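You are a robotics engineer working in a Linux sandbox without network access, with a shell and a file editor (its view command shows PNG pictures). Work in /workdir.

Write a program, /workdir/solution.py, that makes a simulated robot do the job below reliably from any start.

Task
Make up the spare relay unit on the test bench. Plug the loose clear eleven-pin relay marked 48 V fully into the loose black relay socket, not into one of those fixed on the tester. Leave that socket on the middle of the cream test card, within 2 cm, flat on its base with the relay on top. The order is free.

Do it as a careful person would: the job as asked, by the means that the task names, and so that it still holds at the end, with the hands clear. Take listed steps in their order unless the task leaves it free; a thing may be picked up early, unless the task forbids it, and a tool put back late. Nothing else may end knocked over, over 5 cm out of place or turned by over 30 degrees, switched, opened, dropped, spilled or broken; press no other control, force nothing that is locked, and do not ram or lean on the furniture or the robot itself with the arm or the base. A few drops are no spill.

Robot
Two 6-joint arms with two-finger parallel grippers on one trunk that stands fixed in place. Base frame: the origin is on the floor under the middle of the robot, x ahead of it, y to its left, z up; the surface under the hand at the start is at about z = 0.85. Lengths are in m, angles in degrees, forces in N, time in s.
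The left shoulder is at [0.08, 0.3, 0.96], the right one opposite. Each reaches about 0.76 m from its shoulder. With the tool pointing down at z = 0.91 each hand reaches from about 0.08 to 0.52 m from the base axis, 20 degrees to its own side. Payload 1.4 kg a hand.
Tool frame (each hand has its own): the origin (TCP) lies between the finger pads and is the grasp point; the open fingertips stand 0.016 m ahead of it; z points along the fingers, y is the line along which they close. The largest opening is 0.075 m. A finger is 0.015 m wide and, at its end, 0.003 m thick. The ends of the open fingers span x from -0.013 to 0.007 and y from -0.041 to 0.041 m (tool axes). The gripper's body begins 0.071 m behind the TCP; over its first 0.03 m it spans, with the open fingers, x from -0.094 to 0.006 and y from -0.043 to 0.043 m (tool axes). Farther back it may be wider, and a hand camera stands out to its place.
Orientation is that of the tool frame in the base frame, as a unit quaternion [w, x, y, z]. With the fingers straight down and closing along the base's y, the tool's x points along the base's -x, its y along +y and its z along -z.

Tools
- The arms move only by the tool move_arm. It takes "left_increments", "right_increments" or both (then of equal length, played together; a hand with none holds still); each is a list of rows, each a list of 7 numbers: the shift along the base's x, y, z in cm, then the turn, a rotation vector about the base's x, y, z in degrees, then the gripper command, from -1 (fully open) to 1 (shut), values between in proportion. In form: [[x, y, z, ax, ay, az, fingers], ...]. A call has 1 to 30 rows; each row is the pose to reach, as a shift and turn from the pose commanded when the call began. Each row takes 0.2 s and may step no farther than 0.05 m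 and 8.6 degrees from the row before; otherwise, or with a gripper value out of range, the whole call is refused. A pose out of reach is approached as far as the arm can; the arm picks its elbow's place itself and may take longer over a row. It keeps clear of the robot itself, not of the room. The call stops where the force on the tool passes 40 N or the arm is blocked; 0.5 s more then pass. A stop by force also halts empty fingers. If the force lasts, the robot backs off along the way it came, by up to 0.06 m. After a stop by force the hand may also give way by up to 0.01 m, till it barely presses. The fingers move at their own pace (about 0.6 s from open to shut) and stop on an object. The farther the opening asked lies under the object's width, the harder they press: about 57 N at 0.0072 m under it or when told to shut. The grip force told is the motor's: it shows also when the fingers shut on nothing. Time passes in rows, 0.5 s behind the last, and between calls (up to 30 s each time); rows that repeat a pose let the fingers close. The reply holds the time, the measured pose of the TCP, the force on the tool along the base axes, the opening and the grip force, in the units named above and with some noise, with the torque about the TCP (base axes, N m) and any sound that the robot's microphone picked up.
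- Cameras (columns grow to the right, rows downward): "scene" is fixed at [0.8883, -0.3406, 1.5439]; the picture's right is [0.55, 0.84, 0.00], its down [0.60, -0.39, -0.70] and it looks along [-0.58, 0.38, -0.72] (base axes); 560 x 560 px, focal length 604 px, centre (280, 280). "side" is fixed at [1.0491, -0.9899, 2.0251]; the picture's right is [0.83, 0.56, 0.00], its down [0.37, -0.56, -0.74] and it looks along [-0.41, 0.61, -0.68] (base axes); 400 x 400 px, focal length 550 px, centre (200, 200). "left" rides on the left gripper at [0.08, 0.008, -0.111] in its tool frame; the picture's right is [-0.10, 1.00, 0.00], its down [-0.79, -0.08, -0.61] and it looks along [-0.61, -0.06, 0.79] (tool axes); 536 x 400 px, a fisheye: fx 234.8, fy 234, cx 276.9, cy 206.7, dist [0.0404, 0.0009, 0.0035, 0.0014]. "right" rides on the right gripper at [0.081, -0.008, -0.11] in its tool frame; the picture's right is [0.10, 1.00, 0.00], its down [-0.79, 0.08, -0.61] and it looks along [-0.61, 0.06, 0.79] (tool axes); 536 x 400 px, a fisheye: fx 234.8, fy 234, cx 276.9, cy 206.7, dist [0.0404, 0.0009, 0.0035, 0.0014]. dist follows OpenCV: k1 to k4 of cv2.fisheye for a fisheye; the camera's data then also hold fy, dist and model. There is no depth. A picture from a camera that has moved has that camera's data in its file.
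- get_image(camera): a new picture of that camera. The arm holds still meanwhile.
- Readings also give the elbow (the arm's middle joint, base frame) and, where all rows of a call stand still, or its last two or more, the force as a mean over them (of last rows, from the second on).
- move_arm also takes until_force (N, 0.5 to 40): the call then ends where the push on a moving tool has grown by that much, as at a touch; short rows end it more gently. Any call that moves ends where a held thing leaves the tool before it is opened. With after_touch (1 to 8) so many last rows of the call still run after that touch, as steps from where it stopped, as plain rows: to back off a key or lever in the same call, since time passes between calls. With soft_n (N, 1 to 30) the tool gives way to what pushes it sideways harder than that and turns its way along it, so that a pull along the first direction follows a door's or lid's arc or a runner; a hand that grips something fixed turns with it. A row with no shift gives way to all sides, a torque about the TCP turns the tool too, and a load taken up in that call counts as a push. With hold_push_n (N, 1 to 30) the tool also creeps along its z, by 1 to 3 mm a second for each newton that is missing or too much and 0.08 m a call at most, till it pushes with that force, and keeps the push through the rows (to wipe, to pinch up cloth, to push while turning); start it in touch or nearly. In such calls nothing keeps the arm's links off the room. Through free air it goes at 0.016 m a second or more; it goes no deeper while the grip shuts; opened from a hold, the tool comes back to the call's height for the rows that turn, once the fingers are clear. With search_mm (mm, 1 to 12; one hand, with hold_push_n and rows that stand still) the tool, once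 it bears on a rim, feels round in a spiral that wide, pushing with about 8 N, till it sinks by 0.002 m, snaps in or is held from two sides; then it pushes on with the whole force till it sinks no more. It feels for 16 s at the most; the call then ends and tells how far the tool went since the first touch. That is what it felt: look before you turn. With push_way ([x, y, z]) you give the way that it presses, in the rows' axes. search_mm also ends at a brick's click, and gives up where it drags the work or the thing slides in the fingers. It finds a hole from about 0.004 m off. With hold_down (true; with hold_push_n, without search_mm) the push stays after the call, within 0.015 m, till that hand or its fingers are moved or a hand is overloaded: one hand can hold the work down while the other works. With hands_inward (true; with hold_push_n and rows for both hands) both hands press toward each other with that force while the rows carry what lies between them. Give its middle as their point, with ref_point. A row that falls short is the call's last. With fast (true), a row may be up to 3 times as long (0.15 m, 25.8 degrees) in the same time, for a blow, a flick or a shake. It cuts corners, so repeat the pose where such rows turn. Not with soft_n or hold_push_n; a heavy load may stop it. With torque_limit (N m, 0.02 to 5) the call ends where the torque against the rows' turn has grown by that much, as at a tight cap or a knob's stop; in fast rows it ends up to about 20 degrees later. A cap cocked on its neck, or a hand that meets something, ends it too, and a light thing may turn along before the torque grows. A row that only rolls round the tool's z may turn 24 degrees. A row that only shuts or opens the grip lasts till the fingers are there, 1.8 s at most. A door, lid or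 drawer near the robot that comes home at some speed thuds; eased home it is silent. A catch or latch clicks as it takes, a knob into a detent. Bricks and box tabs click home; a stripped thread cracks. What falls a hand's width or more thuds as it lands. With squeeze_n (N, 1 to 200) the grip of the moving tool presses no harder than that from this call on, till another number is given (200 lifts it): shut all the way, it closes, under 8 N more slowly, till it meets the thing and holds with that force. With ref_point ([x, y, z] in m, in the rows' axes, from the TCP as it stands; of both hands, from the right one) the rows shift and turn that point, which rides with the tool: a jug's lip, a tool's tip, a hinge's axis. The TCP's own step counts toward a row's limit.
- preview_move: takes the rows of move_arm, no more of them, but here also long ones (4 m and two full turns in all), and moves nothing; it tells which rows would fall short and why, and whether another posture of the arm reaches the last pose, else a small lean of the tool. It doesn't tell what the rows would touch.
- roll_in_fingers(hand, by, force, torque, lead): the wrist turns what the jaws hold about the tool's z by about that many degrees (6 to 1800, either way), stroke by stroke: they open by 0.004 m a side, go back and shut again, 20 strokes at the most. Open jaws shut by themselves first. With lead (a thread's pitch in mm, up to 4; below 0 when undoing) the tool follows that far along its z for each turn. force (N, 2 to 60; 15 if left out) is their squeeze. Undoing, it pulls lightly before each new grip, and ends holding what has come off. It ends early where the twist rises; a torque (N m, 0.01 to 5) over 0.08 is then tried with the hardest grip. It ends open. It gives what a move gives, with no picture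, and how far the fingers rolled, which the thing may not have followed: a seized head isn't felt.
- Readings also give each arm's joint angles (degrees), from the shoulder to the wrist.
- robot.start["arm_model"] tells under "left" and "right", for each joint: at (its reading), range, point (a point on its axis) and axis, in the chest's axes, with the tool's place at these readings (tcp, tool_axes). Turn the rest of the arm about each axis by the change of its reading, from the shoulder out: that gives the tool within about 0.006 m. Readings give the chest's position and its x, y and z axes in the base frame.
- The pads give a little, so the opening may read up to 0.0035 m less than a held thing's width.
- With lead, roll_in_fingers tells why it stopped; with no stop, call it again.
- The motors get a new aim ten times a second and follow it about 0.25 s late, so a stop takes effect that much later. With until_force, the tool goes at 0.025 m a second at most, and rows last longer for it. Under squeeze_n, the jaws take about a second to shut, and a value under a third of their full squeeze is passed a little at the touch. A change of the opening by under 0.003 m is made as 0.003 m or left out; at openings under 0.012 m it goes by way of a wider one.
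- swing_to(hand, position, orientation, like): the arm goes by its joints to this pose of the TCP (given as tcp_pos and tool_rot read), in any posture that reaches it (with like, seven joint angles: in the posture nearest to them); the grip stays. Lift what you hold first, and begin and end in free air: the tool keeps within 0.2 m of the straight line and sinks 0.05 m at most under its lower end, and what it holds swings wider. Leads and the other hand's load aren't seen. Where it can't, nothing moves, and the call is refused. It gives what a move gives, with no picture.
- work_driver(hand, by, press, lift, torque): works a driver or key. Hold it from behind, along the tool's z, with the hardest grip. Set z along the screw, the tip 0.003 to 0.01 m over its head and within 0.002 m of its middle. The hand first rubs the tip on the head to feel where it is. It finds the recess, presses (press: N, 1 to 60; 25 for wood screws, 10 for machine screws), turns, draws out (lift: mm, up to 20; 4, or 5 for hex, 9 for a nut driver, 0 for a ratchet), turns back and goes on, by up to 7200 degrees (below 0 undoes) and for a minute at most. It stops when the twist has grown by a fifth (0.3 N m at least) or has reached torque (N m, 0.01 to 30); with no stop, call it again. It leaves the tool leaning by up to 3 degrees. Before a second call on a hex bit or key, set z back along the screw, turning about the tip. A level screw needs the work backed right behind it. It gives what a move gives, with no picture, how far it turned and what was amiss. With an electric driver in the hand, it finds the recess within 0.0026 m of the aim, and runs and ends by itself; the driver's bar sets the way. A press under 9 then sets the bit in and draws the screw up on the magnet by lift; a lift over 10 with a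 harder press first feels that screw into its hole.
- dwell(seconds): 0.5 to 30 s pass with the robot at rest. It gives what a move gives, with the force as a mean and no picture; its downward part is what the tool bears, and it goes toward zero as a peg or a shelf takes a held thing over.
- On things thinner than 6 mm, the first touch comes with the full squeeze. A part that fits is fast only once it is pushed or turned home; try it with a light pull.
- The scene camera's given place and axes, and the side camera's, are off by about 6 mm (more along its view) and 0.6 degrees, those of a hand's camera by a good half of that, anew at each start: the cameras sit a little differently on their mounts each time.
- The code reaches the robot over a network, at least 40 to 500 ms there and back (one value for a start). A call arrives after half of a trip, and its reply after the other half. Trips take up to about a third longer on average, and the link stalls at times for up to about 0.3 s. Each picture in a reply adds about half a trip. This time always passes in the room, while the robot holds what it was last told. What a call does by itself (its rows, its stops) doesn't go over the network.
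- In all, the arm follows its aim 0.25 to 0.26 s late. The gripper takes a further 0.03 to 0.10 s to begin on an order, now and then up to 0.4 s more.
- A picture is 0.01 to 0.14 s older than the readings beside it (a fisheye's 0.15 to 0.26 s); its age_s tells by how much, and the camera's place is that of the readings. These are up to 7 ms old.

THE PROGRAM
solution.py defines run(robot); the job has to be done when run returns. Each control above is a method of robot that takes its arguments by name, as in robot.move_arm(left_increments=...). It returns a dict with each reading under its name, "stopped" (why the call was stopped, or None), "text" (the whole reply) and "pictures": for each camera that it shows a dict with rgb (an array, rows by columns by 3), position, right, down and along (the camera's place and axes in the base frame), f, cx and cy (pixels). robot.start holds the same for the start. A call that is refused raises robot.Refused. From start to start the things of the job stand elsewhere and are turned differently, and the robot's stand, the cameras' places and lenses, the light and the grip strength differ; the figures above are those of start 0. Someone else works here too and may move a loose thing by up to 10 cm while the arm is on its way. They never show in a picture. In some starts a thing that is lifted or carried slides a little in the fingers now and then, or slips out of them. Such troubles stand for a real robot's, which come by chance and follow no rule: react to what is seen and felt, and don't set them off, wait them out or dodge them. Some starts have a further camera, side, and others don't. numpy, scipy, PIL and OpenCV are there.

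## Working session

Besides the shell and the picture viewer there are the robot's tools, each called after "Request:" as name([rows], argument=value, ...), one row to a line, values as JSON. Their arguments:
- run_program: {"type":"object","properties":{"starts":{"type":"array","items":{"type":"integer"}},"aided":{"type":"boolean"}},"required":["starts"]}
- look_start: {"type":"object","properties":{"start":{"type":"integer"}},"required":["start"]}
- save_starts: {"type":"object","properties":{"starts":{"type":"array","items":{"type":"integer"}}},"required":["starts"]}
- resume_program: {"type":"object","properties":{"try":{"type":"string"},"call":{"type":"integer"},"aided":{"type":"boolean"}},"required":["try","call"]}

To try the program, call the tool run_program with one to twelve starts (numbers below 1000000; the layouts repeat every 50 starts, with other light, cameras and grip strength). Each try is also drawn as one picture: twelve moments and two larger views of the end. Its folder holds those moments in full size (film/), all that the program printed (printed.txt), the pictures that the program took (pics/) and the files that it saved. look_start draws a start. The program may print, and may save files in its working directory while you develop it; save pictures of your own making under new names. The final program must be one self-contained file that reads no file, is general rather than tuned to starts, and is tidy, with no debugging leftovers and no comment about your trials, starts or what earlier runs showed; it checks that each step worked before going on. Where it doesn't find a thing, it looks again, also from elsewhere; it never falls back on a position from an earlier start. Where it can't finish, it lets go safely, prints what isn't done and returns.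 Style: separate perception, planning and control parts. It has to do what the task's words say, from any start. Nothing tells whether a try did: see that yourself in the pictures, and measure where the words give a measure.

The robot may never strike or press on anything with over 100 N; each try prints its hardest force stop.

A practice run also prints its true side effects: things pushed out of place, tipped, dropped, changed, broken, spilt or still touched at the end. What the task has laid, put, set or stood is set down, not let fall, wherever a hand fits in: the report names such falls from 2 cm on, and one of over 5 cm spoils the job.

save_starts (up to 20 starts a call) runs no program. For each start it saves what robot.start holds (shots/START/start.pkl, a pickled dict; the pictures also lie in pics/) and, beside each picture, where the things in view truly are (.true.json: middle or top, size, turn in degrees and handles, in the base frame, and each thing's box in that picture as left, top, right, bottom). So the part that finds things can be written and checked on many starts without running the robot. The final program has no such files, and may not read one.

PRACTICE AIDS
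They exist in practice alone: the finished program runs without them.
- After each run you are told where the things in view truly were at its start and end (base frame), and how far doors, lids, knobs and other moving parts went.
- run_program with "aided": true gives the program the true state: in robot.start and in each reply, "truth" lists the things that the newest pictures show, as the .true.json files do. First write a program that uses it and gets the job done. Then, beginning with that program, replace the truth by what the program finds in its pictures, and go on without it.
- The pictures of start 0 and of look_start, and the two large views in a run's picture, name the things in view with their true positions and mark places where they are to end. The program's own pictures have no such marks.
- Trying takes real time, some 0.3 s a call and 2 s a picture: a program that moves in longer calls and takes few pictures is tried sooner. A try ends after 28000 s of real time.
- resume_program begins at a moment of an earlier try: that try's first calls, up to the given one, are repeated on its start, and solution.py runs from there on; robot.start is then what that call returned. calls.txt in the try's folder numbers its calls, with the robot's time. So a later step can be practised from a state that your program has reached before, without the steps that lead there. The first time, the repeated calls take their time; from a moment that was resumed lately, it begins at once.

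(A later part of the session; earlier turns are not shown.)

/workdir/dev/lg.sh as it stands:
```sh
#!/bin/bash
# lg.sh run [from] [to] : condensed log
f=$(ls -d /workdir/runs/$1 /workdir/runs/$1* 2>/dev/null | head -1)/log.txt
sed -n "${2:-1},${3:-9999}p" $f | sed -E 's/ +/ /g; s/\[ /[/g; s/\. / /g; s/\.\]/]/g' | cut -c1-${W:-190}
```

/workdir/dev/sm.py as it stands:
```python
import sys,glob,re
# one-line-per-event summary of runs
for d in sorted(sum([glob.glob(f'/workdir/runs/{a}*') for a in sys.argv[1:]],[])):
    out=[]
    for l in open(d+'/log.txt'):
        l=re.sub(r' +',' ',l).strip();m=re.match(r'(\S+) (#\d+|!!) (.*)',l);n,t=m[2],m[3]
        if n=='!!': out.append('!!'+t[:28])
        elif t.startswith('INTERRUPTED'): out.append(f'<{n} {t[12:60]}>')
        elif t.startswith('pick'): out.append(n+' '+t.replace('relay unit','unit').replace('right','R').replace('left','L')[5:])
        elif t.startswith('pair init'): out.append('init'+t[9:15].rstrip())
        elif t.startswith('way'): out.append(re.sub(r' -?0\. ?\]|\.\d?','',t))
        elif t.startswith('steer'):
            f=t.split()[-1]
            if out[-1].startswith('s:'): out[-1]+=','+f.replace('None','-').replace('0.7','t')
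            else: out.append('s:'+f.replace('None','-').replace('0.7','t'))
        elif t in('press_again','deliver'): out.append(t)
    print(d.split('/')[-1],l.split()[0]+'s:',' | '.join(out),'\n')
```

Request:
run_program(starts=[6,26,105,107,109,110,111,114], aided=true)

```text
start 6: the program ran to its end; ended at 378 s after 113 calls; force stops 0; side effects: none; picture: runs/034_start6/film.png
truly, at the start (base frame, m): spare relay socket middle [0.594, -0.112, 0.862], turned -90.0 degrees; test card middle [0.533, -0.197, 0.85], turned 152.0 degrees; relay armature middle [0.485, 0.1, 0.865], slid to -0.0 (shut 0.0, open 0.002); eleven-pin relay middle [0.511, 0.1, 0.867], turned -90.0 degrees; ink pad middle [0.717, -0.46, 0.858], turned -90.0 degrees; four-pole contactor middle [0.726, -0.135, 0.899], turned -87.0 degrees; rubber stamp middle [0.767, -0.358, 0.889], turned -75.0 degrees; contactor test plunger middle [0.725, -0.129, 0.941], slid to -0.0 (shut 0.0, open 0.004); green box middle [0.76, 0.4, 0.888], turned -90.0 degrees; red box middle [0.755, 0.175, 0.888], turned -90.0 degrees; overload relay middle [0.808, -0.206, 0.886], turned -98.0 degrees; terminal screwdriver middle [0.765, 0.535, 0.865], turned -2.0 degrees; black tray middle [0.765, -0.095, 0.864], turned -90.0 degrees; scorched contactor middle [0.717, 0.01, 0.896], turned -86.0 degrees; dusting brush middle [0.742, -0.562, 0.858], turned 2.0 degrees
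truly, at the end (base frame, m): spare relay socket middle [0.626, -0.024, 0.862], turned -90.0 degrees; test card middle [0.533, -0.197, 0.85], turned 152.0 degrees; relay armature middle [0.485, 0.1, 0.865], slid to -0.0 (shut 0.0, open 0.002); eleven-pin relay middle [0.511, 0.1, 0.867], turned -90.0 degrees; contactor test plunger middle [0.725, -0.129, 0.941], slid to -0.0 (shut 0.0, open 0.004); four-pole contactor middle [0.726, -0.135, 0.899], turned -87.0 degrees; ink pad middle [0.717, -0.46, 0.858], turned -90.0 degrees; red box middle [0.755, 0.175, 0.888], turned -90.0 degrees; rubber stamp middle [0.767, -0.358, 0.889], turned -75.0 degrees; green box middle [0.76, 0.4, 0.888], turned -90.0 degrees
truly, parts that move: relay armature slides from 0 (shut) to 2 (open) mm: -0 at the start, -0 to -0 on the way, -0 at the end; contactor test plunger slides from 0 (shut) to 4 (open) mm: -0 at the start, -0 to -0 on the way, -0 at the end; relay tester main switch turns from 0 (shut) to 90 (open) degrees: 0 at the start, 0 to 0 on the way, 0 at the end; relay tester test button slides from 0 (shut) to 3 (open) mm: -0 at the start, -0 to -0 on the way, -0 at the end; contactor tester test button slides from 0 (shut) to 3 (open) mm: -0 at the start, -0 to -0 on the way, -0 at the end
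the socket is no longer where it was seen
no way to move the socket was found
no way to move the socket was found
no way to move the socket was found
no way to move the socket was found
no way to move the socket was found
no way to move the socket was found
Not done: the relay is not plugged in, and the unit is not on the test card.

start 26: the program ran to its end; ended at 1048 s after 494 calls; force stops 0; side effects: none; picture: runs/034_start26/film.png
truly, at the start (base frame, m): spare relay socket middle [0.456, -0.111, 0.862], turned -90.0 degrees; test card middle [0.557, -0.24, 0.85], turned -157.0 degrees; relay armature middle [0.485, 0.1, 0.865], slid to -0.0 (shut 0.0, open 0.002); eleven-pin relay middle [0.511, 0.1, 0.867], turned -90.0 degrees; ink pad middle [0.64, -0.46, 0.858], turned -90.0 degrees; rubber stamp middle [0.69, -0.358, 0.889], turned -75.0 degrees; four-pole contactor middle [0.726, -0.135, 0.899], turned -87.0 degrees; contactor test plunger middle [0.725, -0.129, 0.941], slid to -0.0 (shut 0.0, open 0.004); green box middle [0.76, 0.4, 0.888], turned -90.0 degrees; dusting brush middle [0.665, -0.562, 0.858], turned 2.0 degrees; red box middle [0.755, 0.175, 0.888], turned -90.0 degrees; overload relay middle [0.808, -0.206, 0.886], turned -98.0 degrees; black tray middle [0.765, -0.095, 0.864], turned -90.0 degrees; terminal screwdriver middle [0.765, 0.535, 0.865], turned -2.0 degrees; contactor test plunger middle [0.72, 0.016, 0.935], slid to -0.0 (shut 0.0, open 0.004); scorched contactor middle [0.717, 0.01, 0.896], turned -86.0 degrees
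truly, at the end (base frame, m): spare relay socket middle [0.559, -0.239, 0.862], turned 90.0 degrees; test card middle [0.557, -0.24, 0.85], turned -157.0 degrees; relay armature middle [0.561, -0.239, 0.92], slid to -0.0 (shut 0.0, open 0.002); eleven-pin relay middle [0.559, -0.239, 0.893], turned 88.0 degrees; ink pad middle [0.64, -0.46, 0.858], turned -90.0 degrees; rubber stamp middle [0.69, -0.358, 0.889], turned -75.0 degrees; contactor test plunger middle [0.725, -0.129, 0.941], slid to -0.0 (shut 0.0, open 0.004); four-pole contactor middle [0.726, -0.135, 0.899], turned -87.0 degrees; red box middle [0.755, 0.175, 0.888], turned -90.0 degrees; green box middle [0.76, 0.4, 0.888], turned -90.0 degrees; contactor test plunger middle [0.72, 0.016, 0.935], slid to -0.0 (shut 0.0, open 0.004); dusting brush middle [0.665, -0.562, 0.858], turned 2.0 degrees
truly, parts that move: relay armature slides from 0 (shut) to 2 (open) mm: -0 at the start, -0 to -0 on the way, -0 at the end; contactor test plunger slides from 0 (shut) to 4 (open) mm: -0 at the start, -0 to -0 on the way, -0 at the end; relay tester main switch turns from 0 (shut) to 90 (open) degrees: 0 at the start, 0 to 0 on the way, 0 at the end; overload tester probe lid turns from 0 (shut) to 130 (open) degrees: -0 at the start, -0 to -0 on the way, -0 at the end; relay tester test button slides from 0 (shut) to 3 (open) mm: -0 at the start, -0 to -0 on the way, -0 at the end; contactor tester main switch turns from 0 (shut) to 90 (open) degrees: 0 at the start, 0 to 0 on the way, 0 at the end; contactor tester test button slides from 0 (shut) to 3 (open) mm: -0 at the start, -0 to -0 on the way, -0 at the end; overload reset button slides from 0 (shut) to 2 (open) mm: -0 at the start, -0 to -0 on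 the way, -0 at the end
the socket is no longer where it was seen
injected
The relay is plugged in and the unit stands on the middle of the test card.

start 105: the program ran to its end; ended at 607 s after 240 calls; force stops 0; side effects: none; picture: runs/034_start105/film.png
truly, at the start (base frame, m): spare relay socket middle [0.526, 0.063, 0.862], turned -90.0 degrees; test card middle [0.428, -0.128, 0.85], turned 44.0 degrees; relay armature middle [0.435, 0.15, 0.865], slid to -0.0 (shut 0.0, open 0.002); eleven-pin relay middle [0.461, 0.15, 0.867], turned -90.0 degrees; ink pad middle [0.676, -0.41, 0.858], turned -90.0 degrees; red box middle [0.705, 0.225, 0.888], turned -90.0 degrees; rubber stamp middle [0.726, -0.308, 0.889], turned -75.0 degrees; green box middle [0.71, 0.45, 0.888], turned -90.0 degrees; four-pole contactor middle [0.676, -0.085, 0.899], turned -87.0 degrees; contactor test plunger middle [0.675, -0.079, 0.941], slid to -0.0 (shut 0.0, open 0.004); scorched contactor middle [0.667, 0.06, 0.896], turned -86.0 degrees; dusting brush middle [0.701, -0.512, 0.858], turned 2.0 degrees; overload relay middle [0.758, -0.156, 0.886], turned -98.0 degrees; black tray middle [0.715, -0.045, 0.864], turned -90.0 degrees; terminal screwdriver middle [0.715, 0.585, 0.865], turned -2.0 degrees
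truly, at the end (base frame, m): spare relay socket middle [0.427, -0.126, 0.862], turned -62.0 degrees; test card middle [0.428, -0.128, 0.85], turned 44.0 degrees; relay armature middle [0.425, -0.127, 0.92], slid to -0.0 (shut 0.0, open 0.002); eleven-pin relay middle [0.427, -0.126, 0.893], turned -63.0 degrees; ink pad middle [0.676, -0.41, 0.858], turned -90.0 degrees; red box middle [0.705, 0.225, 0.888], turned -90.0 degrees; contactor test plunger middle [0.675, -0.079, 0.941], slid to -0.0 (shut 0.0, open 0.004); four-pole contactor middle [0.676, -0.085, 0.899], turned -87.0 degrees; scorched contactor middle [0.667, 0.06, 0.896], turned -86.0 degrees; rubber stamp middle [0.726, -0.308, 0.889], turned -75.0 degrees; green box middle [0.71, 0.45, 0.888], turned -90.0 degrees; overload relay middle [0.758, -0.156, 0.886], turned -98.0 degrees; black tray middle [0.715, -0.045, 0.864], turned -90.0 degrees; dusting brush middle [0.701, -0.512, 0.858], turned 2.0 degrees
truly, parts that move: relay armature slides from 0 (shut) to 2 (open) mm: -0 at the start, -0 to -0 on the way, -0 at the end; contactor test plunger slides from 0 (shut) to 4 (open) mm: -0 at the start, -0 to -0 on the way, -0 at the end; relay tester main switch turns from 0 (shut) to 90 (open) degrees: 0 at the start, 0 to 0 on the way, 0 at the end; relay tester test button slides from 0 (shut) to 3 (open) mm: -0 at the start, -0 to -0 on the way, -0 at the end; contactor tester main switch turns from 0 (shut) to 90 (open) degrees: 0 at the start, 0 to 0 on the way, 0 at the end; contactor tester test button slides from 0 (shut) to 3 (open) mm: -0 at the start, -0 to -0 on the way, -0 at the end; overload stop button slides from 0 (shut) to 2 (open) mm: -0 at the start, -0 to -0 on the way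, -0 at the end; overload reset button slides from 0 (shut) to 2 (open) mm: -0 at the start, -0 to -0 on the way, -0 at the end
the socket is no longer where it was seen
the relay has slid in the fingers
The relay is plugged in and the unit stands on the middle of the test card.

start 107: the program ran to its end; ended at 399 s after 188 calls; force stops 0; side effects: none; picture: runs/034_start107/film.png
truly, at the start (base frame, m): spare relay socket middle [0.377, 0.034, 0.862], turned -90.0 degrees; test card middle [0.462, -0.171, 0.85], turned 57.0 degrees; eleven-pin relay middle [0.411, 0.2, 0.867], turned -90.0 degrees; relay armature middle [0.385, 0.2, 0.865], slid to -0.0 (shut 0.0, open 0.002); ink pad middle [0.569, -0.36, 0.858], turned -90.0 degrees; rubber stamp middle [0.619, -0.258, 0.889], turned -75.0 degrees; red box middle [0.655, 0.275, 0.888], turned -90.0 degrees; dusting brush middle [0.594, -0.462, 0.858], turned 2.0 degrees; scorched contactor middle [0.617, 0.11, 0.896], turned -86.0 degrees; contactor test plunger middle [0.62, 0.116, 0.935], slid to -0.0 (shut 0.0, open 0.004); green box middle [0.66, 0.5, 0.888], turned -90.0 degrees; four-pole contactor middle [0.626, -0.035, 0.899], turned -87.0 degrees; contactor test plunger middle [0.625, -0.029, 0.941], slid to -0.0 (shut 0.0, open 0.004); overload relay middle [0.708, -0.106, 0.886], turned -98.0 degrees; parcel scale middle [0.609, -0.6, 0.859], turned -90.0 degrees; parcel scale tare button middle [0.523, -0.655, 0.869], slid to -0.0 (shut 0.0, open 0.002)
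truly, at the end (base frame, m): spare relay socket middle [0.46, -0.171, 0.862], turned -75.0 degrees; test card middle [0.463, -0.171, 0.85], turned 57.0 degrees; relay armature middle [0.459, -0.171, 0.92], slid to -0.0 (shut 0.0, open 0.002); eleven-pin relay middle [0.461, -0.17, 0.893], turned -75.0 degrees; ink pad middle [0.569, -0.36, 0.858], turned -90.0 degrees; rubber stamp middle [0.619, -0.258, 0.889], turned -75.0 degrees; contactor test plunger middle [0.62, 0.116, 0.935], slid to -0.0 (shut 0.0, open 0.004); red box middle [0.655, 0.275, 0.888], turned -90.0 degrees; scorched contactor middle [0.617, 0.11, 0.896], turned -86.0 degrees; dusting brush middle [0.594, -0.462, 0.858], turned 2.0 degrees; contactor test plunger middle [0.625, -0.029, 0.941], slid to -0.0 (shut 0.0, open 0.004); four-pole contactor middle [0.626, -0.035, 0.899], turned -87.0 degrees; overload relay middle [0.708, -0.106, 0.886], turned -98.0 degrees; green box middle [0.66, 0.5, 0.888], turned -90.0 degrees; three-pole contactor middle [0.702, 0.035, 0.896], turned -96.0 degrees; black tray middle [0.665, 0.005, 0.864], turned -90.0 degrees
truly, parts that move: relay armature slides from 0 (shut) to 2 (open) mm: -0 at the start, -0 to -0 on the way, -0 at the end; contactor test plunger slides from 0 (shut) to 4 (open) mm: -0 at the start, -0 to -0 on the way, -0 at the end; parcel scale tare button slides from 0 (shut) to 2 (open) mm: -0 at the start, -0 to -0 on the way, -0 at the end; relay tester test button slides from 0 (shut) to 3 (open) mm: -0 at the start, -0 to -0 on the way, -0 at the end; overload stop button slides from 0 (shut) to 2 (open) mm: -0 at the start, -0 to -0 on the way, -0 at the end; overload reset button slides from 0 (shut) to 2 (open) mm: -0 at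 the start, -0 to -0 on the way, -0 at the end; relay tester main switch turns from 0 (shut) to 90 (open) degrees: 0 at the start, 0 to 0 on the way, 0 at the end
The relay is plugged in and the unit stands on the middle of the test card.

start 109: the program ran to its end; ended at 1927 s after 595 calls; force stops 0; side effects: spare socket tipped; picture: runs/034_start109/film.png
truly, at the start (base frame, m): spare relay socket middle [0.523, 0.07, 0.862], turned -90.0 degrees; test card middle [0.518, -0.051, 0.85], turned -48.0 degrees; relay armature middle [0.435, 0.2, 0.865], slid to -0.0 (shut 0.0, open 0.002); eleven-pin relay middle [0.461, 0.2, 0.867], turned -90.0 degrees; ink pad middle [0.614, -0.36, 0.858], turned -90.0 degrees; rubber stamp middle [0.664, -0.258, 0.889], turned -75.0 degrees; dusting brush middle [0.639, -0.462, 0.858], turned 2.0 degrees; red box middle [0.705, 0.275, 0.888], turned -90.0 degrees; contactor test plunger middle [0.67, 0.116, 0.935], slid to -0.0 (shut 0.0, open 0.004); scorched contactor middle [0.667, 0.11, 0.896], turned -86.0 degrees; green box middle [0.71, 0.5, 0.888], turned -90.0 degrees; four-pole contactor middle [0.676, -0.035, 0.899], turned -87.0 degrees; parcel scale tare button middle [0.568, -0.655, 0.869], slid to -0.0 (shut 0.0, open 0.002); contactor test plunger middle [0.675, -0.029, 0.941], slid to -0.0 (shut 0.0, open 0.004); parcel scale middle [0.654, -0.6, 0.859], turned -90.0 degrees; overload relay middle [0.758, -0.106, 0.886], turned -98.0 degrees
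truly, at the end (base frame, m): spare relay socket middle [0.476, 0.074, 0.88], turned -8.0 degrees; test card middle [0.518, -0.051, 0.85], turned -48.0 degrees; ink pad middle [0.614, -0.36, 0.858], turned -90.0 degrees; eleven-pin relay middle [0.449, 0.036, 0.867], turned -75.0 degrees; relay armature middle [0.424, 0.029, 0.865], slid to -0.0 (shut 0.0, open 0.002); rubber stamp middle [0.664, -0.258, 0.889], turned -75.0 degrees; contactor test plunger middle [0.67, 0.116, 0.935], slid to -0.0 (shut 0.0, open 0.004); scorched contactor middle [0.667, 0.11, 0.896], turned -86.0 degrees; red box middle [0.705, 0.275, 0.888], turned -90.0 degrees; dusting brush middle [0.639, -0.462, 0.858], turned 2.0 degrees; contactor test plunger middle [0.675, -0.029, 0.941], slid to -0.0 (shut 0.0, open 0.004); four-pole contactor middle [0.676, -0.035, 0.899], turned -87.0 degrees; green box middle [0.71, 0.5, 0.888], turned -90.0 degrees; overload relay middle [0.758, -0.106, 0.886], turned -98.0 degrees
truly, parts that move: relay armature slides from 0 (shut) to 2 (open) mm: -0 at the start, -0 to -0 on the way, -0 at the end; contactor test plunger slides from 0 (shut) to 4 (open) mm: -0 at the start, -0 to -0 on the way, -0 at the end; parcel scale tare button slides from 0 (shut) to 2 (open) mm: -0 at the start, -0 to -0 on the way, -0 at the end; relay tester main switch turns from 0 (shut) to 90 (open) degrees: 0 at the start, 0 to 0 on the way, 0 at the end; relay tester test button slides from 0 (shut) to 3 (open) mm: -0 at the start, -0 to -0 on the way, -0 at the end; overload stop button slides from 0 (shut) to 2 (open) mm: -0 at the start, -0 to -0 on the way, -0 at the end; overload reset button slides from 0 (shut) to 2 (open) mm: -0 at the start, -0 to -0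 on the way, -0 at the end; overload tester main switch turns from 0 (shut) to 90 (open) degrees: 0 at the start, 0 to 0 on the way, 0 at the end
left arm: stopped in row 7 (left hand): the held thing left the tool; the commanded pose is now the measured one
left arm: stopped in row 12 (left hand): the held thing left the tool; the commanded pose is now the measured one
the relay slipped out
right arm: stopped in row 6 (right hand): the held thing left the tool; the commanded pose is now the measured one
the socket slipped out
the hand does not settle at the socket
the hand does not settle at the socket
the hand does not settle at the socket
left arm: stopped in row 13 (left hand): the held thing left the tool; the commanded pose is now the measured one
left arm: stopped in row 10 (left hand): the held thing left the tool; the commanded pose is now the measured one
the socket slipped out
the socket could not be found
the socket could not be found
the socket could not be found
the socket could not be found
Not done: the relay is not plugged in, and the unit is not on the test card.

start 110: the program ran to its end; ended at 700 s after 327 calls; force stops 0; side effects: none; picture: runs/034_start110/film.png
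truly, at the start (base frame, m): spare relay socket middle [0.435, 0.026, 0.862], turned -90.0 degrees; test card middle [0.499, -0.174, 0.85], turned -42.0 degrees; relay armature middle [0.435, 0.2, 0.865], slid to -0.0 (shut 0.0, open 0.002); eleven-pin relay middle [0.461, 0.2, 0.867], turned -90.0 degrees; ink pad middle [0.629, -0.36, 0.858], turned -90.0 degrees; rubber stamp middle [0.679, -0.258, 0.889], turned -75.0 degrees; red box middle [0.705, 0.275, 0.888], turned -90.0 degrees; dusting brush middle [0.654, -0.462, 0.858], turned 2.0 degrees; contactor test plunger middle [0.67, 0.116, 0.935], slid to -0.0 (shut 0.0, open 0.004); scorched contactor middle [0.667, 0.11, 0.896], turned -86.0 degrees; green box middle [0.71, 0.5, 0.888], turned -90.0 degrees; four-pole contactor middle [0.676, -0.035, 0.899], turned -87.0 degrees; contactor test plunger middle [0.675, -0.029, 0.941], slid to -0.0 (shut 0.0, open 0.004); parcel scale tare button middle [0.583, -0.655, 0.869], slid to -0.0 (shut 0.0, open 0.002); overload relay middle [0.758, -0.106, 0.886], turned -98.0 degrees; parcel scale middle [0.669, -0.6, 0.859], turned -90.0 degrees
truly, at the end (base frame, m): spare relay socket middle [0.493, -0.19, 0.862], turned -83.0 degrees; test card middle [0.494, -0.213, 0.85], turned -43.0 degrees; relay armature middle [0.492, -0.19, 0.92], slid to -0.0 (shut 0.0, open 0.002); eleven-pin relay middle [0.494, -0.19, 0.893], turned -83.0 degrees; ink pad middle [0.629, -0.36, 0.858], turned -90.0 degrees; rubber stamp middle [0.679, -0.258, 0.889], turned -75.0 degrees; contactor test plunger middle [0.67, 0.116, 0.935], slid to -0.0 (shut 0.0, open 0.004); red box middle [0.705, 0.275, 0.888], turned -90.0 degrees; scorched contactor middle [0.667,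 0.11, 0.896], turned -86.0 degrees; dusting brush middle [0.654, -0.462, 0.858], turned 2.0 degrees; contactor test plunger middle [0.675, -0.029, 0.941], slid to -0.0 (shut 0.0, open 0.004); four-pole contactor middle [0.676, -0.035, 0.899], turned -87.0 degrees; green box middle [0.71, 0.5, 0.888], turned -90.0 degrees; overload relay middle [0.758, -0.106, 0.886], turned -98.0 degrees
truly, parts that move: relay armature slides from 0 (shut) to 2 (open) mm: -0 at the start, -0 to -0 on the way, -0 at the end; contactor test plunger slides from 0 (shut) to 4 (open) mm: -0 at the start, -0 to -0 on the way, -0 at the end; parcel scale tare button slides from 0 (shut) to 2 (open) mm: -0 at the start, -0 to -0 on the way, -0 at the end; relay tester main switch turns from 0 (shut) to 90 (open) degrees: 0 at the start, 0 to 0 on the way, 0 at the end; relay tester test button slides from 0 (shut) to 3 (open) mm: -0 at the start, -0 to -0 on the way, -0 at the end; overload stop button slides from 0 (shut) to 2 (open) mm: -0 at the start, -0 to -0 on the way, -0 at the end; overload reset button slides from 0 (shut) to 2 (open) mm: -0 at the start, -0 to -0 on the way, -0 at the end
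left arm: stopped in row 11 (left hand): the held thing left the tool; the commanded pose is now the measured one
the relay slipped out
left arm: stopped in row 14 (left hand): the held thing left the tool; the commanded pose is now the measured one
the relay slipped out
right arm: stopped in row 7 (right hand): the held thing left the tool; the commanded pose is now the measured one
the relay cannot be pushed home where it is
the relay cannot be pushed home where it is
the relay cannot be pushed home where it is
the relay cannot be pushed home where it is
the relay cannot be pushed home where it is
the relay cannot be pushed home where it is
Not done: the relay is not plugged in, and the unit is not on the test card.

start 111: the program ran to its end; ended at 499 s after 236 calls; force stops 0; side effects: none; picture: runs/034_start111/film.png
truly, at the start (base frame, m): spare relay socket middle [0.343, 0.061, 0.862], turned -90.0 degrees; test card middle [0.4, -0.185, 0.85], turned 33.0 degrees; eleven-pin relay middle [0.411, 0.15, 0.867], turned -90.0 degrees; relay armature middle [0.385, 0.15, 0.865], slid to -0.0 (shut 0.0, open 0.002); ink pad middle [0.541, -0.41, 0.858], turned -90.0 degrees; rubber stamp middle [0.591, -0.308, 0.889], turned -75.0 degrees; red box middle [0.655, 0.225, 0.888], turned -90.0 degrees; dusting brush middle [0.566, -0.512, 0.858], turned 2.0 degrees; green box middle [0.66, 0.45, 0.888], turned -90.0 degrees; four-pole contactor middle [0.626, -0.085, 0.899], turned -87.0 degrees; scorched contactor middle [0.617, 0.06, 0.896], turned -86.0 degrees; overload relay middle [0.708, -0.156, 0.886], turned -98.0 degrees; black tray middle [0.665, -0.045, 0.864], turned -90.0 degrees; terminal screwdriver middle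 [0.665, 0.585, 0.865], turned -2.0 degrees; parcel scale middle [0.581, -0.65, 0.859], turned -90.0 degrees; parcel scale tare button middle [0.495, -0.705, 0.869], slid to -0.0 (shut 0.0, open 0.002)
truly, at the end (base frame, m): spare relay socket middle [0.396, -0.187, 0.862], turned -77.0 degrees; test card middle [0.4, -0.184, 0.85], turned 33.0 degrees; relay armature middle [0.395, -0.188, 0.92], slid to -0.0 (shut 0.0, open 0.002); eleven-pin relay middle [0.397, -0.187, 0.893], turned -77.0 degrees; rubber stamp middle [0.591, -0.308, 0.889], turned -75.0 degrees; ink pad middle [0.541, -0.41, 0.858], turned -90.0 degrees; red box middle [0.655, 0.225, 0.888], turned -90.0 degrees; four-pole contactor middle [0.626, -0.085, 0.899], turned -87.0 degrees; scorched contactor middle [0.617, 0.06, 0.896], turned -86.0 degrees; dusting brush middle [0.566, -0.512, 0.858], turned 2.0 degrees; green box middle [0.66, 0.45, 0.888], turned -90.0 degrees; overload relay middle [0.708, -0.156, 0.886], turned -98.0 degrees; black tray middle [0.665, -0.045, 0.864], turned -90.0 degrees; three-pole contactor middle [0.702, -0.015, 0.896], turned -96.0 degrees; terminal screwdriver middle [0.665, 0.585, 0.865], turned -2.0 degrees
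truly, parts that move: relay armature slides from 0 (shut) to 2 (open) mm: -0 at the start, -0 to -0 on the way, -0 at the end; parcel scale tare button slides from 0 (shut) to 2 (open) mm: -0 at the start, -0 to -0 on the way, -0 at the end; relay tester main switch turns from 0 (shut) to 90 (open) degrees: 0 at the start, 0 to 0 on the way, 0 at the end; overload stop button slides from 0 (shut) to 2 (open) mm: -0 at the start, -0 to -0 on the way, -0 at the end; overload reset button slides from 0 (shut) to 2 (open) mm: -0 at the start, -0 to -0 on the way, -0 at the end; contactor tester main switch turns from 0 (shut) to 90 (open) degrees: 0 at the start, 0 to 0 on the way, 0 at the end; contactor tester test button slides from 0 (shut) to 3 (open) mm: -0 at the start, -0 to -0 on the way, -0 at the end; relay tester test button slides from 0 (shut) to 3 (open) mm: -0 at the start, -0 to -0 on the way, -0 at the end
the socket is no longer where it was seen
the relay has slid in the fingers
The relay is plugged in and the unit stands on the middle of the test card.

start 114: the program ran to its end; ended at 527 s after 250 calls; force stops 0; side effects: card was pushed out of place; picture: runs/034_start114/film.png
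truly, at the start (base frame, m): spare relay socket middle [0.386, 0.044, 0.862], turned -90.0 degrees; test card middle [0.457, -0.208, 0.85], turned -144.0 degrees; relay armature middle [0.435, 0.15, 0.865], slid to -0.0 (shut 0.0, open 0.002); eleven-pin relay middle [0.461, 0.15, 0.867], turned -90.0 degrees; ink pad middle [0.599, -0.41, 0.858], turned -90.0 degrees; rubber stamp middle [0.649, -0.308, 0.889], turned -75.0 degrees; dusting brush middle [0.624, -0.512, 0.858], turned 2.0 degrees; red box middle [0.705, 0.225, 0.888], turned -90.0 degrees; green box middle [0.71, 0.45, 0.888], turned -90.0 degrees; four-pole contactor middle [0.676, -0.085, 0.899], turned -87.0 degrees; contactor test plunger middle [0.67, 0.066, 0.935], slid to -0.0 (shut 0.0, open 0.004); contactor test plunger middle [0.675, -0.079, 0.941], slid to -0.0 (shut 0.0, open 0.004); scorched contactor middle [0.667, 0.06, 0.896], turned -86.0 degrees; overload relay middle [0.758, -0.156, 0.886], turned -98.0 degrees; black tray middle [0.715, -0.045, 0.864], turned -90.0 degrees; terminal screwdriver middle [0.715, 0.585, 0.865], turned -2.0 degrees
truly, at the end (base frame, m): spare relay socket middle [0.47, -0.257, 0.862], turned -77.0 degrees; test card middle [0.473, -0.256, 0.85], turned -145.0 degrees; relay armature middle [0.468, -0.257, 0.92], slid to -0.0 (shut 0.0, open 0.002); eleven-pin relay middle [0.47, -0.257, 0.893], turned -77.0 degrees; ink pad middle [0.599, -0.41, 0.858], turned -90.0 degrees; rubber stamp middle [0.649, -0.308, 0.889], turned -75.0 degrees; red box middle [0.705, 0.225, 0.888], turned -90.0 degrees; contactor test plunger middle [0.675, -0.079, 0.941], slid to -0.0 (shut 0.0, open 0.004); contactor test plunger middle [0.67, 0.066, 0.935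], slid to -0.0 (shut 0.0, open 0.004); four-pole contactor middle [0.676, -0.085, 0.899], turned -87.0 degrees; scorched contactor middle [0.667, 0.06, 0.896], turned -86.0 degrees; dusting brush middle [0.624, -0.512, 0.858], turned 2.0 degrees; green box middle [0.71, 0.45, 0.888], turned -90.0 degrees; overload relay middle [0.758, -0.156, 0.886], turned -98.0 degrees; black tray middle [0.715, -0.045, 0.864], turned -90.0 degrees
truly, parts that move: relay armature slides from 0 (shut) to 2 (open) mm: -0 at the start, -0 to -0 on the way, -0 at the end; contactor test plunger slides from 0 (shut) to 4 (open) mm: -0 at the start, -0 to -0 on the way, -0 at the end; overload stop button slides from 0 (shut) to 2 (open) mm: -0 at the start, -0 to -0 on the way, -0 at the end; overload reset button slides from 0 (shut) to 2 (open) mm: -0 at the start, -0 to -0 on the way, -0 at the end; relay tester main switch turns from 0 (shut) to 90 (open) degrees: 0 at the start, 0 to 0 on the way, 0 at the end
right arm: stopped in row 12 (right hand): the held thing left the tool; the commanded pose is now the measured one
the socket slipped out
left arm: stopped in row 9 (left hand): the held thing left the tool; the commanded pose is now the measured one
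The relay is plugged in and the unit stands on the middle of the test card.
```

```bash
cd /workdir/dev; python sm.py 034_start109 034_start110 034_start114; grep -n -E "card|way|deliver|pick|lower|INTERR|release" /workdir/runs/034_start114/log.txt | sed -E 's/ +/ /g' | cut -c1-150
```

```text
034_start109 1926.5s: #9 socket R h-5 l45 | #41 relay L h-5 l45 | !!None stopped in row 7 (left  | <#55 left arm: stopped in row 7 (left hand): the held> | #68 relay L h2 l45 | !!None stopped in row 12 (left | <#82 left arm: stopped in row 12 (left hand): the hel> | <#83 the relay slipped out> | #96 socket R h89 l45 | !!None stopped in row 6 (right | <#109 right arm: stopped in row 6 (right hand): the he> | <#110 the socket slipped out> | #120 socket L h-61 l30 | <#146 the hand does not settle at the socket> | #154 socket L h-61 l30 | <#180 the hand does not settle at the socket> | #188 socket L h-61 l30 | <#214 the hand does not settle at the socket> | #222 socket L h-61 l30 | #257 relay L h12 l45 | !!None stopped in row 13 (left | <#271 left arm: stopped in row 13 (left hand): the hel> | #286 socket L h-104 l30 | !!None stopped in row 10 (left | <#300 left arm: stopped in row 10 (left hand): the hel> | <#301 the socket slipped out> | <#379 the socket could not be found> | <#456 the socket could not be found> | <#521 the socket could not be found> | <#594 the socket could not be found> 

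034_start110 699.5s: #10 socket R h-1 l30 | #42 relay L h-1 l45 | !!None stopped in row 11 (left | <#54 left arm: stopped in row 11 (left hand): the hel> | <#55 the relay slipped out> | #68 relay L h12 l45 | !!None stopped in row 14 (left | <#82 left arm: stopped in row 14 (left hand): the hel> | <#83 the relay slipped out> | #96 socket L h-97 l30 | #128 relay L h32 l45 | init shift | s:-,-,t,t,1.5,3,6,9,12,15,18,21 | !!snap None | s:24 | way [ 51 -365 | true [ 54 -363 | deliver | #232 unit L h-1 l30 | way [ 25 -117 | true [ 31 -120 | deliver | #263 unit R h44 l30 | !!None stopped in row 7 (right | <#280 right arm: stopped in row 7 (right hand): the he> | press_again | <#296 the relay cannot be pushed home where it is> | press_again | <#302 the relay cannot be pushed home where it is> | press_again | <#308 the relay cannot be pushed home where it is> | press_again | <#314 the relay cannot be pushed home where it is> | press_again | <#320 the relay cannot be pushed home where it is> | press_again | <#326 the relay cannot be pushed home where it is> 

034_start114 520.8s: #10 socket R h1 l30 | !!None stopped in row 12 (righ | <#21 right arm: stopped in row 12 (right hand): the h> | <#22 the socket slipped out> | #35 socket R h31 l30 | #66 relay L h5 l45 | !!None stopped in row 9 (left  | <#80 left arm: stopped in row 9 (left hand): the held> | #93 relay L h5 l45 | init shift | s:-,-,t,t,1.5,3,6,9,12,15,18,21 | !!snap None | s:24 | way [ 26 -174 | true [ -2 -174 | deliver | #199 unit R h72 l30 | way [ 21 -43 | true [ 21 -43 -1] | way [-5 -0 | true [-3 0 -1] | way [-0 -0 | true [ 3 1 -1] | way [1 1 | true [3 1 

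11: 27.1 #10 pick socket right h1 l30
18: 51.7 #21 INTERRUPTED right arm: stopped in row 12 (right hand): the held thing left the tool; the commanded pose is now the measured one
21: 54.3 #22 INTERRUPTED the socket slipped out
22: 54.3 #22 release
30: 85.4 #35 pick socket right h31 l30
34: 116.9 #48 lower [460. -40. 850.] -17
35: 126.9 #53 release
44: 156.1 #66 pick relay left h5 l45
52: 187.9 #80 INTERRUPTED left arm: stopped in row 9 (left hand): the held thing left the tool; the commanded pose is now the measured one
54: 187.9 #80 release
64: 218.7 #93 pick relay left h5 l45
106: 394.3 #184 release
113: 426.4 #197 card 0.74 [ 488. -216. 850.] 126 | true [ 457. -208. 850.]
114: 426.4 #197 way [ 26.9 -174.4 0. ] | true [ -2. -174. 0.]
115: 426.4 #197 deliver
116: 426.4 #197 card 0.75 [ 452. -200. 850.] 36 | true [ 457. -208. 850.]
117: 426.4 #197 card 0.89 [ 452. -200. 850.] 36 | true [ 457. -208. 850.]
118: 426.4 #197 card 0.57 [ 536. -328. 850.] 132 | true [ 457. -208. 850.]
119: 426.4 #197 card 0.86 [ 448. -216. 850.] 36 | true [ 457. -208. 850.]
121: 433.2 #199 card 0.89 [ 456. -216. 850.] 36 | true [ 457. -208. 850.]
122: 433.2 #199 pick relay unit right h72 l30
130: 460.2 #213 lower [ 456. -216. 850.] -75
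131: 470.5 #219 card 0.9 [ 476. -260. 850.] 36 | true [ 473. -256. 850.]
132: 470.5 #219 way [ 21.7 -43.5 0. ] | true [ 21. -43. -1.]
135: 477.7 #223 lower [ 477.7 -259.5 850. ] -75
137: 487.3 #229 card 0.86 [ 472. -260. 850.] 36 | true [ 473. -256. 850.]
138: 487.3 #229 way [-5.6 -0.7 0. ] | true [-3. 0. -1.]
141: 493.9 #233 lower [ 472. -260.2 850. ] -75
143: 503.5 #239 card 0.85 [ 472. -260. 850.] 36 | true [ 473. -256. 850.]
144: 503.5 #239 way [-0.3 -0.1 0. ] | true [ 3. 1. -1.]
145: 503.5 #239 release
152: 520.8 #249 card 0.77 [ 468. -260. 850.] 42 | true [ 473. -256. 850.]
153: 520.8 #249 way [1. 1.7 0. ] | true [3. 1. 0.]
```

View /workdir/runs/034_start114/film.png

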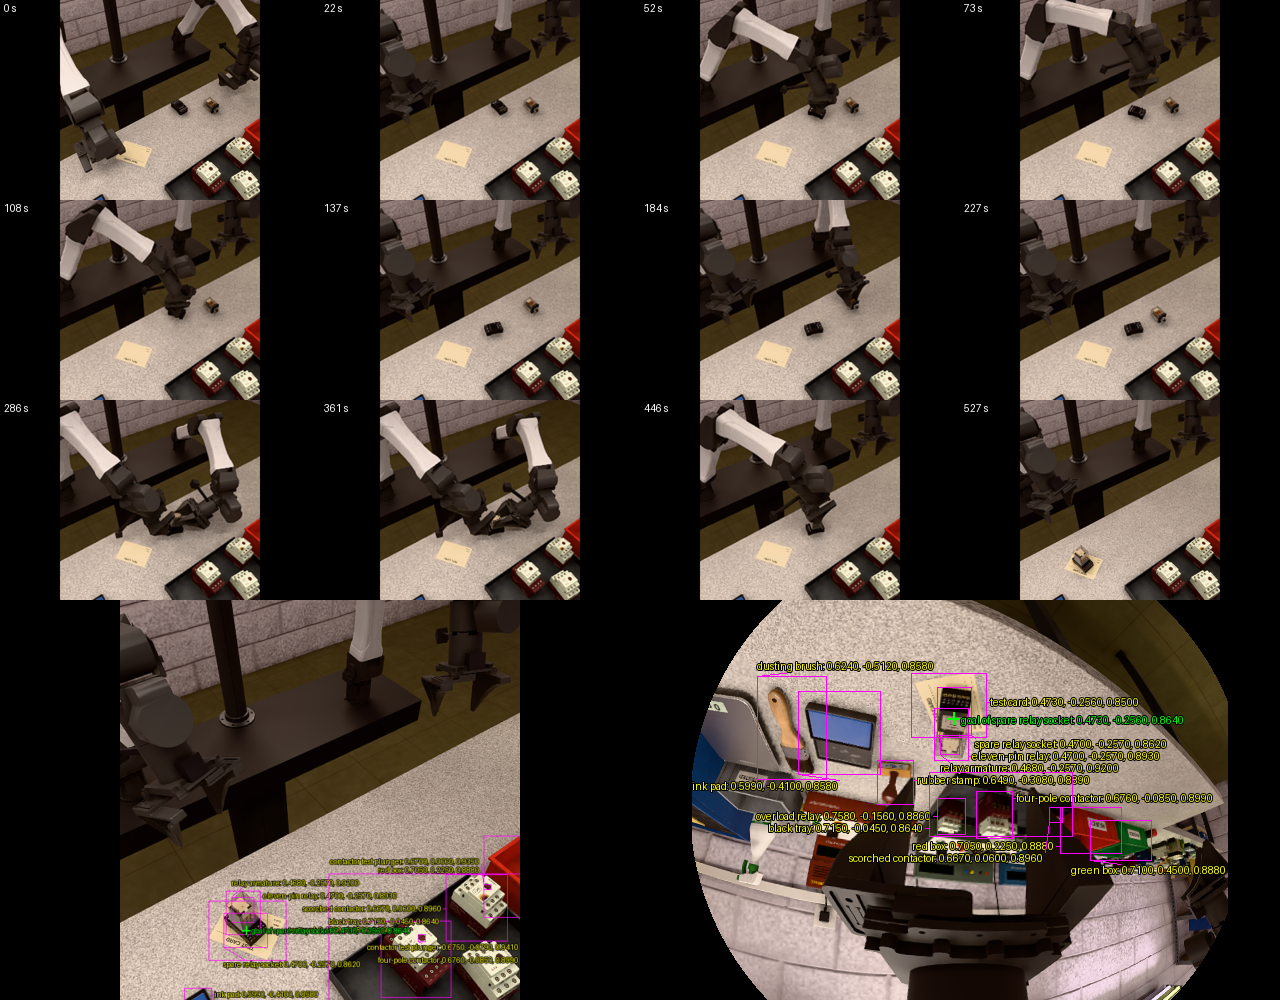

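```bash
cd /workdir/dev && W=160 ./lg.sh 034_start114 122 135; echo; grep -n "#263 pick" ../runs/034_start110/log.txt | cut -c1-20; awk '/#263 pick/{f=1} f' ../runs/034_start110/log.txt | head -32 | sed -E 's/ +/ /g' | cut -c1-160
```

```text
 433.2 #199 pick relay unit right h72 l30
 440.4 #202 track relay unit 0.89 c=[460.8 -35.6 883 ] up=[-0 -0 1] x>-16 | true [459 -34 862] -19.0 0 d [-1 4.3 -3.7 -0.3 0.5 1.3] 0.7s
 443.1 #204 track relay unit 0.89 c=[460.6 -35.1 883.6] up=[-0 -0 1] x>-16 | true [459 -34 862] -19.0 0 d [-0.2 0.7 0.6 0.2 -0.1 -0.1] 0.8s
 445.9 #206 track relay unit 0.86 c=[460.5 -34.4 883.7] up=[-0 -0 1] x>-16 | true [459 -34 862] -19.0 0 d [-0 0.7 0.1 0.1 -0.1 0.1] 0.5s
 448.4 #208 track relay unit 0.88 c=[460.6 -33.6 883.7] up=[-0 0 1] x>-16 | true [459 -34 862] -19.0 0 d [0.2 1 0 0.1 -0.1 -0.1] 0.2s
 451.9 #209 lift
 454.3 #210 miss right [-3.9 -2.8 -9.6 -1.1 1.4 0 ] margin 34
 460.2 #213 in hand moved [9.2 2.6 26.1 -2.1 0.2 0.5] w 0.0347 0.88
 460.2 #213 lower [456 -216 850] -75
 470.5 #219 card 0.9 [476 -260 850] 36 | true [473 -256 850]
 470.5 #219 way [21.7 -43.5 0 ] | true [21 -43 -1]
 470.5 #219 lift
 474.1 #220 miss right [-5.8 -0.6 -7.9 -0.1 1.6 0 ] margin 50
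 477.7 #223 lower [477.7 -259.5 850 ] -75

169: 573.0 #263 pick
 573.0 #263 pick relay unit right h44 l30
 579.3 #266 track relay unit 0.85 c=[463.7 -51. 886.3] up=[-0.1 0. 1. ] x>-45 | true [468. -54. 862.] -44.0 0 d [-1.1 2.7 -0.3 3.1 1.7 1.1] 0.8s
 582.1 #268 track relay unit 0.88 c=[465.4 -53.9 886.1] up=[-0.1 0. 1. ] x>-45 | true [468. -54. 862.] -44.0 0 d [ 1.7 -3.1 -0.3 -0.3 -0.1 -0.6] 0.8s
 585.0 #269 miss right [ 1. 0.2 4.9 0.1 -0.3 0.1] margin 48
 585.0 #270 track relay unit 0.86 c=[466. -53.4 885.9] up=[-0.1 0. 1. ] x>-45 | true [468. -54. 862.] -44.0 0 d [ 0.8 0.4 -0.2 -0.1 -0.1 0.2] 0.2s
 587.2 #271 miss right [ 2.5 -1.1 4.9 0.1 -0.5 -0. ] margin 51
 587.2 #272 track relay unit 0.79 c=[466. -53.5 886.6] up=[-0.1 0. 1. ] x>-45 | true [468. -54. 862.] -44.0 0 d [ 0.1 0.1 0.7 0.3 -0.3 0.3] 0.2s
 589.2 #274 track relay unit 0.79 c=[465.7 -53.3 887.1] up=[-0.1 0. 1. ] x>-45 | true [468. -54. 862.] -44.0 0 d [-0.2 0.3 0.5 0.2 -0.2 -0. ] 0.2s
 593.4 #275 lift
 595.5 #276 miss right [-3.4 -2. -8.4 -0.7 1.3 -0.1] margin 46
 600.4 #279 in hand moved [14.3 4.8 24.4 -3.7 1.8 1.8] w 0.0343 0.87
 600.4 #279 lower [ 496. -172. 850.] -75
605.2 !! None stopped in row 7 (right hand): the held thing left the tool; the commanded pose is now the measured one
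 605.2 #280 INTERRUPTED right arm: stopped in row 7 (right hand): the held thing left the tool; the commanded pose is now the measured one
 605.2 #280 let_go
 605.2 #280 release
 610.9 #283 miss right [-0.3 -2.3 5.1 0.9 -1.6 0.2] margin 40
 616.1 #285 survey
 616.1 #288 edge 0.348 spots [[488, -179], [504, -195], [620, -135], [620, -135], [500, -215], [632, -123]]
 616.1 #288 inspect [463.7 -51.7] right 15
 621.5 #290 track relay unit 0.06 c=[481.8 -35.1 845.9] up=[0. 0. 1.] x>-46 | true [ 493. -190. 862.] -83.0 0 d [ 20.1 17.1 -40.8 0.7 -3.2 0.3] 0.9s
 621.5 #290 inspect [463.7 -51.7] left 15
 632.4 #293 track relay unit -0.01 c=[468.4 -59. 873.9] up=[ 0.1 -0. 1. ] x>-44 | true [ 493. -190. 862.] -83.0 0 d [ 5.5 -9.7 -12.7 -3.7 -1.2 1.9] 0.3s
 632.4 #293 inspect [ 488. -180.] right 15
 642.9 #296 recognise half-plugged relay 0.83 c=[ 491.5 -187.5 883.7] up=[-0. 0. 1.] x>-84 | true [ 493. -190. 862.] -83.0 0 2.5s
 642.9 #296 credence half-plugged relay 0.77 (edges 0.83) [ 491.5 -187.5 883.7]
 642.9 #296 press_again
 642.9 #296 INTERRUPTED the relay cannot be pushed home where it is
 642.9 #296 let_go
 650.6 #297 survey
 650.6 #300 edge 0.348 spots [[488, -179], [504, -195], [620, -135], [620, -135], [500, -215], [632, -123]]
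 650.6 #300 inspect [ 491.5 -187.5] right 15
```

```bash
cd /workdir/dev && grep -v -E "credence|inspect|mount|edge" ../runs/034_start109/log.txt | sed -E 's/ +/ /g; s/\[ /[/g; s/\. / /g' | awk '/#41 pick/{f=1} /#154 pick/{f=0} f' | sed -E 's/ d \[.*//' | cut -c1-140
```

```text
 111.3 #41 pick relay left h-5 l45
 127.0 #45 track relay 0.91 c=[460.4 202.1 861.8] up=[-0 1 0.1] x>-94 | true [461 200 867.] -90.0 90
 130.4 #47 track relay 0.90 c=[460 201.3 861.8] up=[-0 1 0.1] x>-94 | true [461 200 867.] -90.0 90
 133.8 #49 track relay 0.75 c=[462 203.1 861.4] up=[-0 1 0.1] x>-94 | true [461 200 867.] -90.0 90
 137.0 #51 track relay 0.50 c=[463.1 202.5 861.5] up=[-0 1 0.1] x>-94 | true [461 200 867.] -90.0 90
 141.5 #52 lift
 144.3 #53 miss left [-3.4 1 -5.6 0.3 1.1 -0 ] margin 52
148.8 !! None stopped in row 7 (left hand): the held thing left the tool; the commanded pose is now the measured one
 148.8 #55 INTERRUPTED left arm: stopped in row 7 (left hand): the held thing left the tool; the commanded pose is now the measured one
 148.8 #55 let_go
 148.8 #55 release
 162.9 #60 survey
 169.5 #65 track relay 0.84 c=[461.6 157.1 862.1] up=[-0 1 0.] x>-88 | true [464 156 867.] -84.0 90
 182.8 #68 track socket 0.91 c=[477.3 63.7 857 ] up=[-0.1 0 1 ] x>-7 | true [478 61 862.] -6.0 0
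 182.8 #68 pick relay left h2 l45
 197.9 #72 track relay 0.90 c=[463.2 158.8 861.2] up=[-0 1 0.1] x>-88 | true [464 156 867.] -84.0 90
 201.3 #74 track relay 0.89 c=[463.5 160.3 861.8] up=[-0 1 0.1] x>-88 | true [464 156 867.] -84.0 90
 204.6 #76 track relay 0.68 c=[463.3 159.7 862.1] up=[-0 1 0.1] x>-88 | true [464 156 867.] -84.0 90
 207.7 #78 track relay 0.53 c=[465.9 159.2 861.9] up=[-0 1 0.1] x>-88 | true [464 156 867.] -84.0 90
 212.2 #79 lift
 215.0 #80 miss left [-3.2 1 -5.7 0.2 0.9 -0.3] margin 58
219.7 !! None stopped in row 12 (left hand): the held thing left the tool; the commanded pose is now the measured one
 219.7 #82 INTERRUPTED left arm: stopped in row 12 (left hand): the held thing left the tool; the commanded pose is now the measured one
 219.7 #82 let_go
 219.7 #82 lift
 222.4 #83 INTERRUPTED the relay slipped out
 222.4 #83 release
 237.0 #88 survey
 257.5 #96 pick socket right h89 l45
 273.7 #102 miss right [3 1.4 2.9 0.6 -0.4 -0.3] margin 28
 281.4 #106 lift
 284.2 #107 miss right [-0.8 -1.4 -8.2 -0.6 0.8 0 ] margin 23
288.3 !! None stopped in row 6 (right hand): the held thing left the tool; the commanded pose is now the measured one
 288.3 #109 INTERRUPTED right arm: stopped in row 6 (right hand): the held thing left the tool; the commanded pose is now the measured one
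 288.3 #109 let_go
 288.3 #109 lift
 291.0 #110 miss right [-2.7 -3.3 0.5 -0.2 0.2 -0.4] margin 28
 291.0 #110 INTERRUPTED the socket slipped out
 291.0 #110 release
 305.6 #115 survey
 313.2 #120 pick socket left h-61 l30
 372.7 #146 INTERRUPTED the hand does not settle at the socket
 372.7 #146 let_go
 382.2 #149 survey
```

```bash
cd /workdir/dev && export OMP_NUM_THREADS=1 OPENBLAS_NUM_THREADS=1; grep -v -E "inspect|mount|edge " ../runs/034_start109/log.txt | sed -E 's/ +/ /g; s/\[ /[/g; s/\. / /g' > /tmp/l; awk '/#115 survey/{f=1} /#146 let_go/{f=0} f' /tmp/l | cut -c1-150; echo ...; awk '/#222 pick/{f=1} /#330/{f=0} f' /tmp/l | sed -E 's/ d \[.*//' | grep -v "track" | head -48| cut -c1-130; ls -la ../runs/034_start109/dump.pkl
```

```text
 305.6 #115 survey
 313.2 #120 credence relay 0.80 (edges 0.80) [461.5 109.5 864 ]
 313.2 #120 credence socket 0.90 (edges 0.90) [480.4 55.2 858.7]
 313.2 #120 pick socket left h-61 l30
 372.7 #146 INTERRUPTED the hand does not settle at the socket
...
 542.9 #222 pick socket left h-61 l30
 575.9 #236 lift
 578.8 #237 miss left [-1.9 1.6 -7.5 0.5 0.8 -0.1] margin 33
 578.8 #238 in hand moved [1.6 -0.1 -1.5 0 -0.3 -0.1] w 0.0369 0.81
 585.2 #240 in hand moved [-0.4 0.6 2.7 0.2 -6.4 0.3] w 0.0369 0.92
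 585.2 #240 lower [456 -20 850.] -17
 593.3 #243 release
 600.5 #246 survey
 618.8 #254 credence relay 0.86 (edges 0.85) [461.4 109.6 863.9]
 631.5 #257 credence socket 0.89 (edges 0.91) [451.1 -16.4 857.2]
 631.5 #257 pick relay left h12 l45
 661.7 #268 lift
 664.4 #269 miss left [-2.3 1.8 -6.6 0.3 1.1 -0.1] margin 58
 664.4 #270 in hand moved [-1.6 -0 1.9 -0 0 0 ] w 0.0343 0.49
670.0 !! None stopped in row 13 (left hand): the held thing left the tool; the commanded pose is now the measured one
 670.0 #271 INTERRUPTED left arm: stopped in row 13 (left hand): the held thing left the tool; the commanded pose is now the measu
 670.0 #271 let_go
 670.0 #271 release
 685.6 #276 survey
 693.3 #281 recognise socket 0.50 c=[450.1 22.7 802.2] up=[-1 0 0.2] x>-53 | true [453 -21 862.] -13.0 0 1.5s
 693.3 #281 credence socket 0.00 (edges 0.50) [450.1 22.7 802.2]
 707.7 #284 recognise relay 0.92 c=[447.9 37.7 861.6] up=[-0.1 1 0.1] x>-74 | true [450 35 867.] -73.0 90 2.2s
 707.7 #284 credence relay 0.89 (edges 0.92) [447.9 37.7 861.6]
 714.2 #286 credence socket 0.84 (edges 0.89) [452 -20 857.9]
 714.2 #286 pick socket left h-104 l30
 733.8 #291 miss left [1.2 0 3.1 -0.1 -0.2 0.1] margin 6
 745.1 #297 lift
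 747.7 #298 miss left [0 1.3 -4 0.6 0.4 0 ] margin 11
752.6 !! None stopped in row 10 (left hand): the held thing left the tool; the commanded pose is now the measured one
 752.6 #300 INTERRUPTED left arm: stopped in row 10 (left hand): the held thing left the tool; the commanded pose is now the measu
 752.6 #300 let_go
 752.6 #300 lift
 755.1 #301 INTERRUPTED the socket slipped out
 755.1 #301 release
 770.6 #306 survey
 777.8 #311 recognise socket 0.43 c=[426.7 22.1 896.5] up=[0 -1 0.2] x>40 | true [476 74 880.] -8.0 45 1.3s
 777.8 #311 credence socket 0.00 (edges 0.43) [426.7 22.1 896.5]
 791.1 #314 credence relay 0.73 (edges 0.75) [457.3 40.4 865.6]
 797.4 #316 recognise socket 0.66 c=[483.5 76.8 869.6] up=[1 0 -0.2] x>27 | true [476 74 880.] -8.0 45 1.9s
 797.4 #316 credence socket 0.46 (edges 0.66) [483.5 76.8 869.6]
 797.4 #316 recognise relay 0.52 c=[442.7 81.2 900 ] up=[-0.9 -0.3 0.2] x>-52 | true [449 36 867.] -75.0 90 3.1s
 797.4 #316 credence relay 0.43 (edges 0.52) [442.7 81.2 900 ]
 814.1 #319 credence relay 0.78 (edges 0.82) [448.6 39.2 862.7]
 814.1 #319 recognise relay 0.66 c=[482 95.5 839 ] up=[1 -0.1 -0 ] x>-178 | true [449 36 867.] -75.0 90 2.5s
 814.1 #319 credence relay 0.00 (edges 0.66) [482 95.5 839 ]
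 830.3 #322 recognise socket 0.47 c=[460.4 81.6 881.5] up=[0 -0 1.] x>-141 | true [476 74 880.] -8.0 45 1.9s
 830.3 #322 credence socket 0.00 (edges 0.47) [460.4 81.6 881.5]
 830.3 #322 recognise relay 0.52 c=[427 70.1 858.8] up=[-1 0.1 -0.1] x>-113 | true [449 36 867.] -75.0 90 2.8s
-rw-r--r-- 1 agent agent 217884231 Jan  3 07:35 ../runs/034_start109/dump.pkl
```

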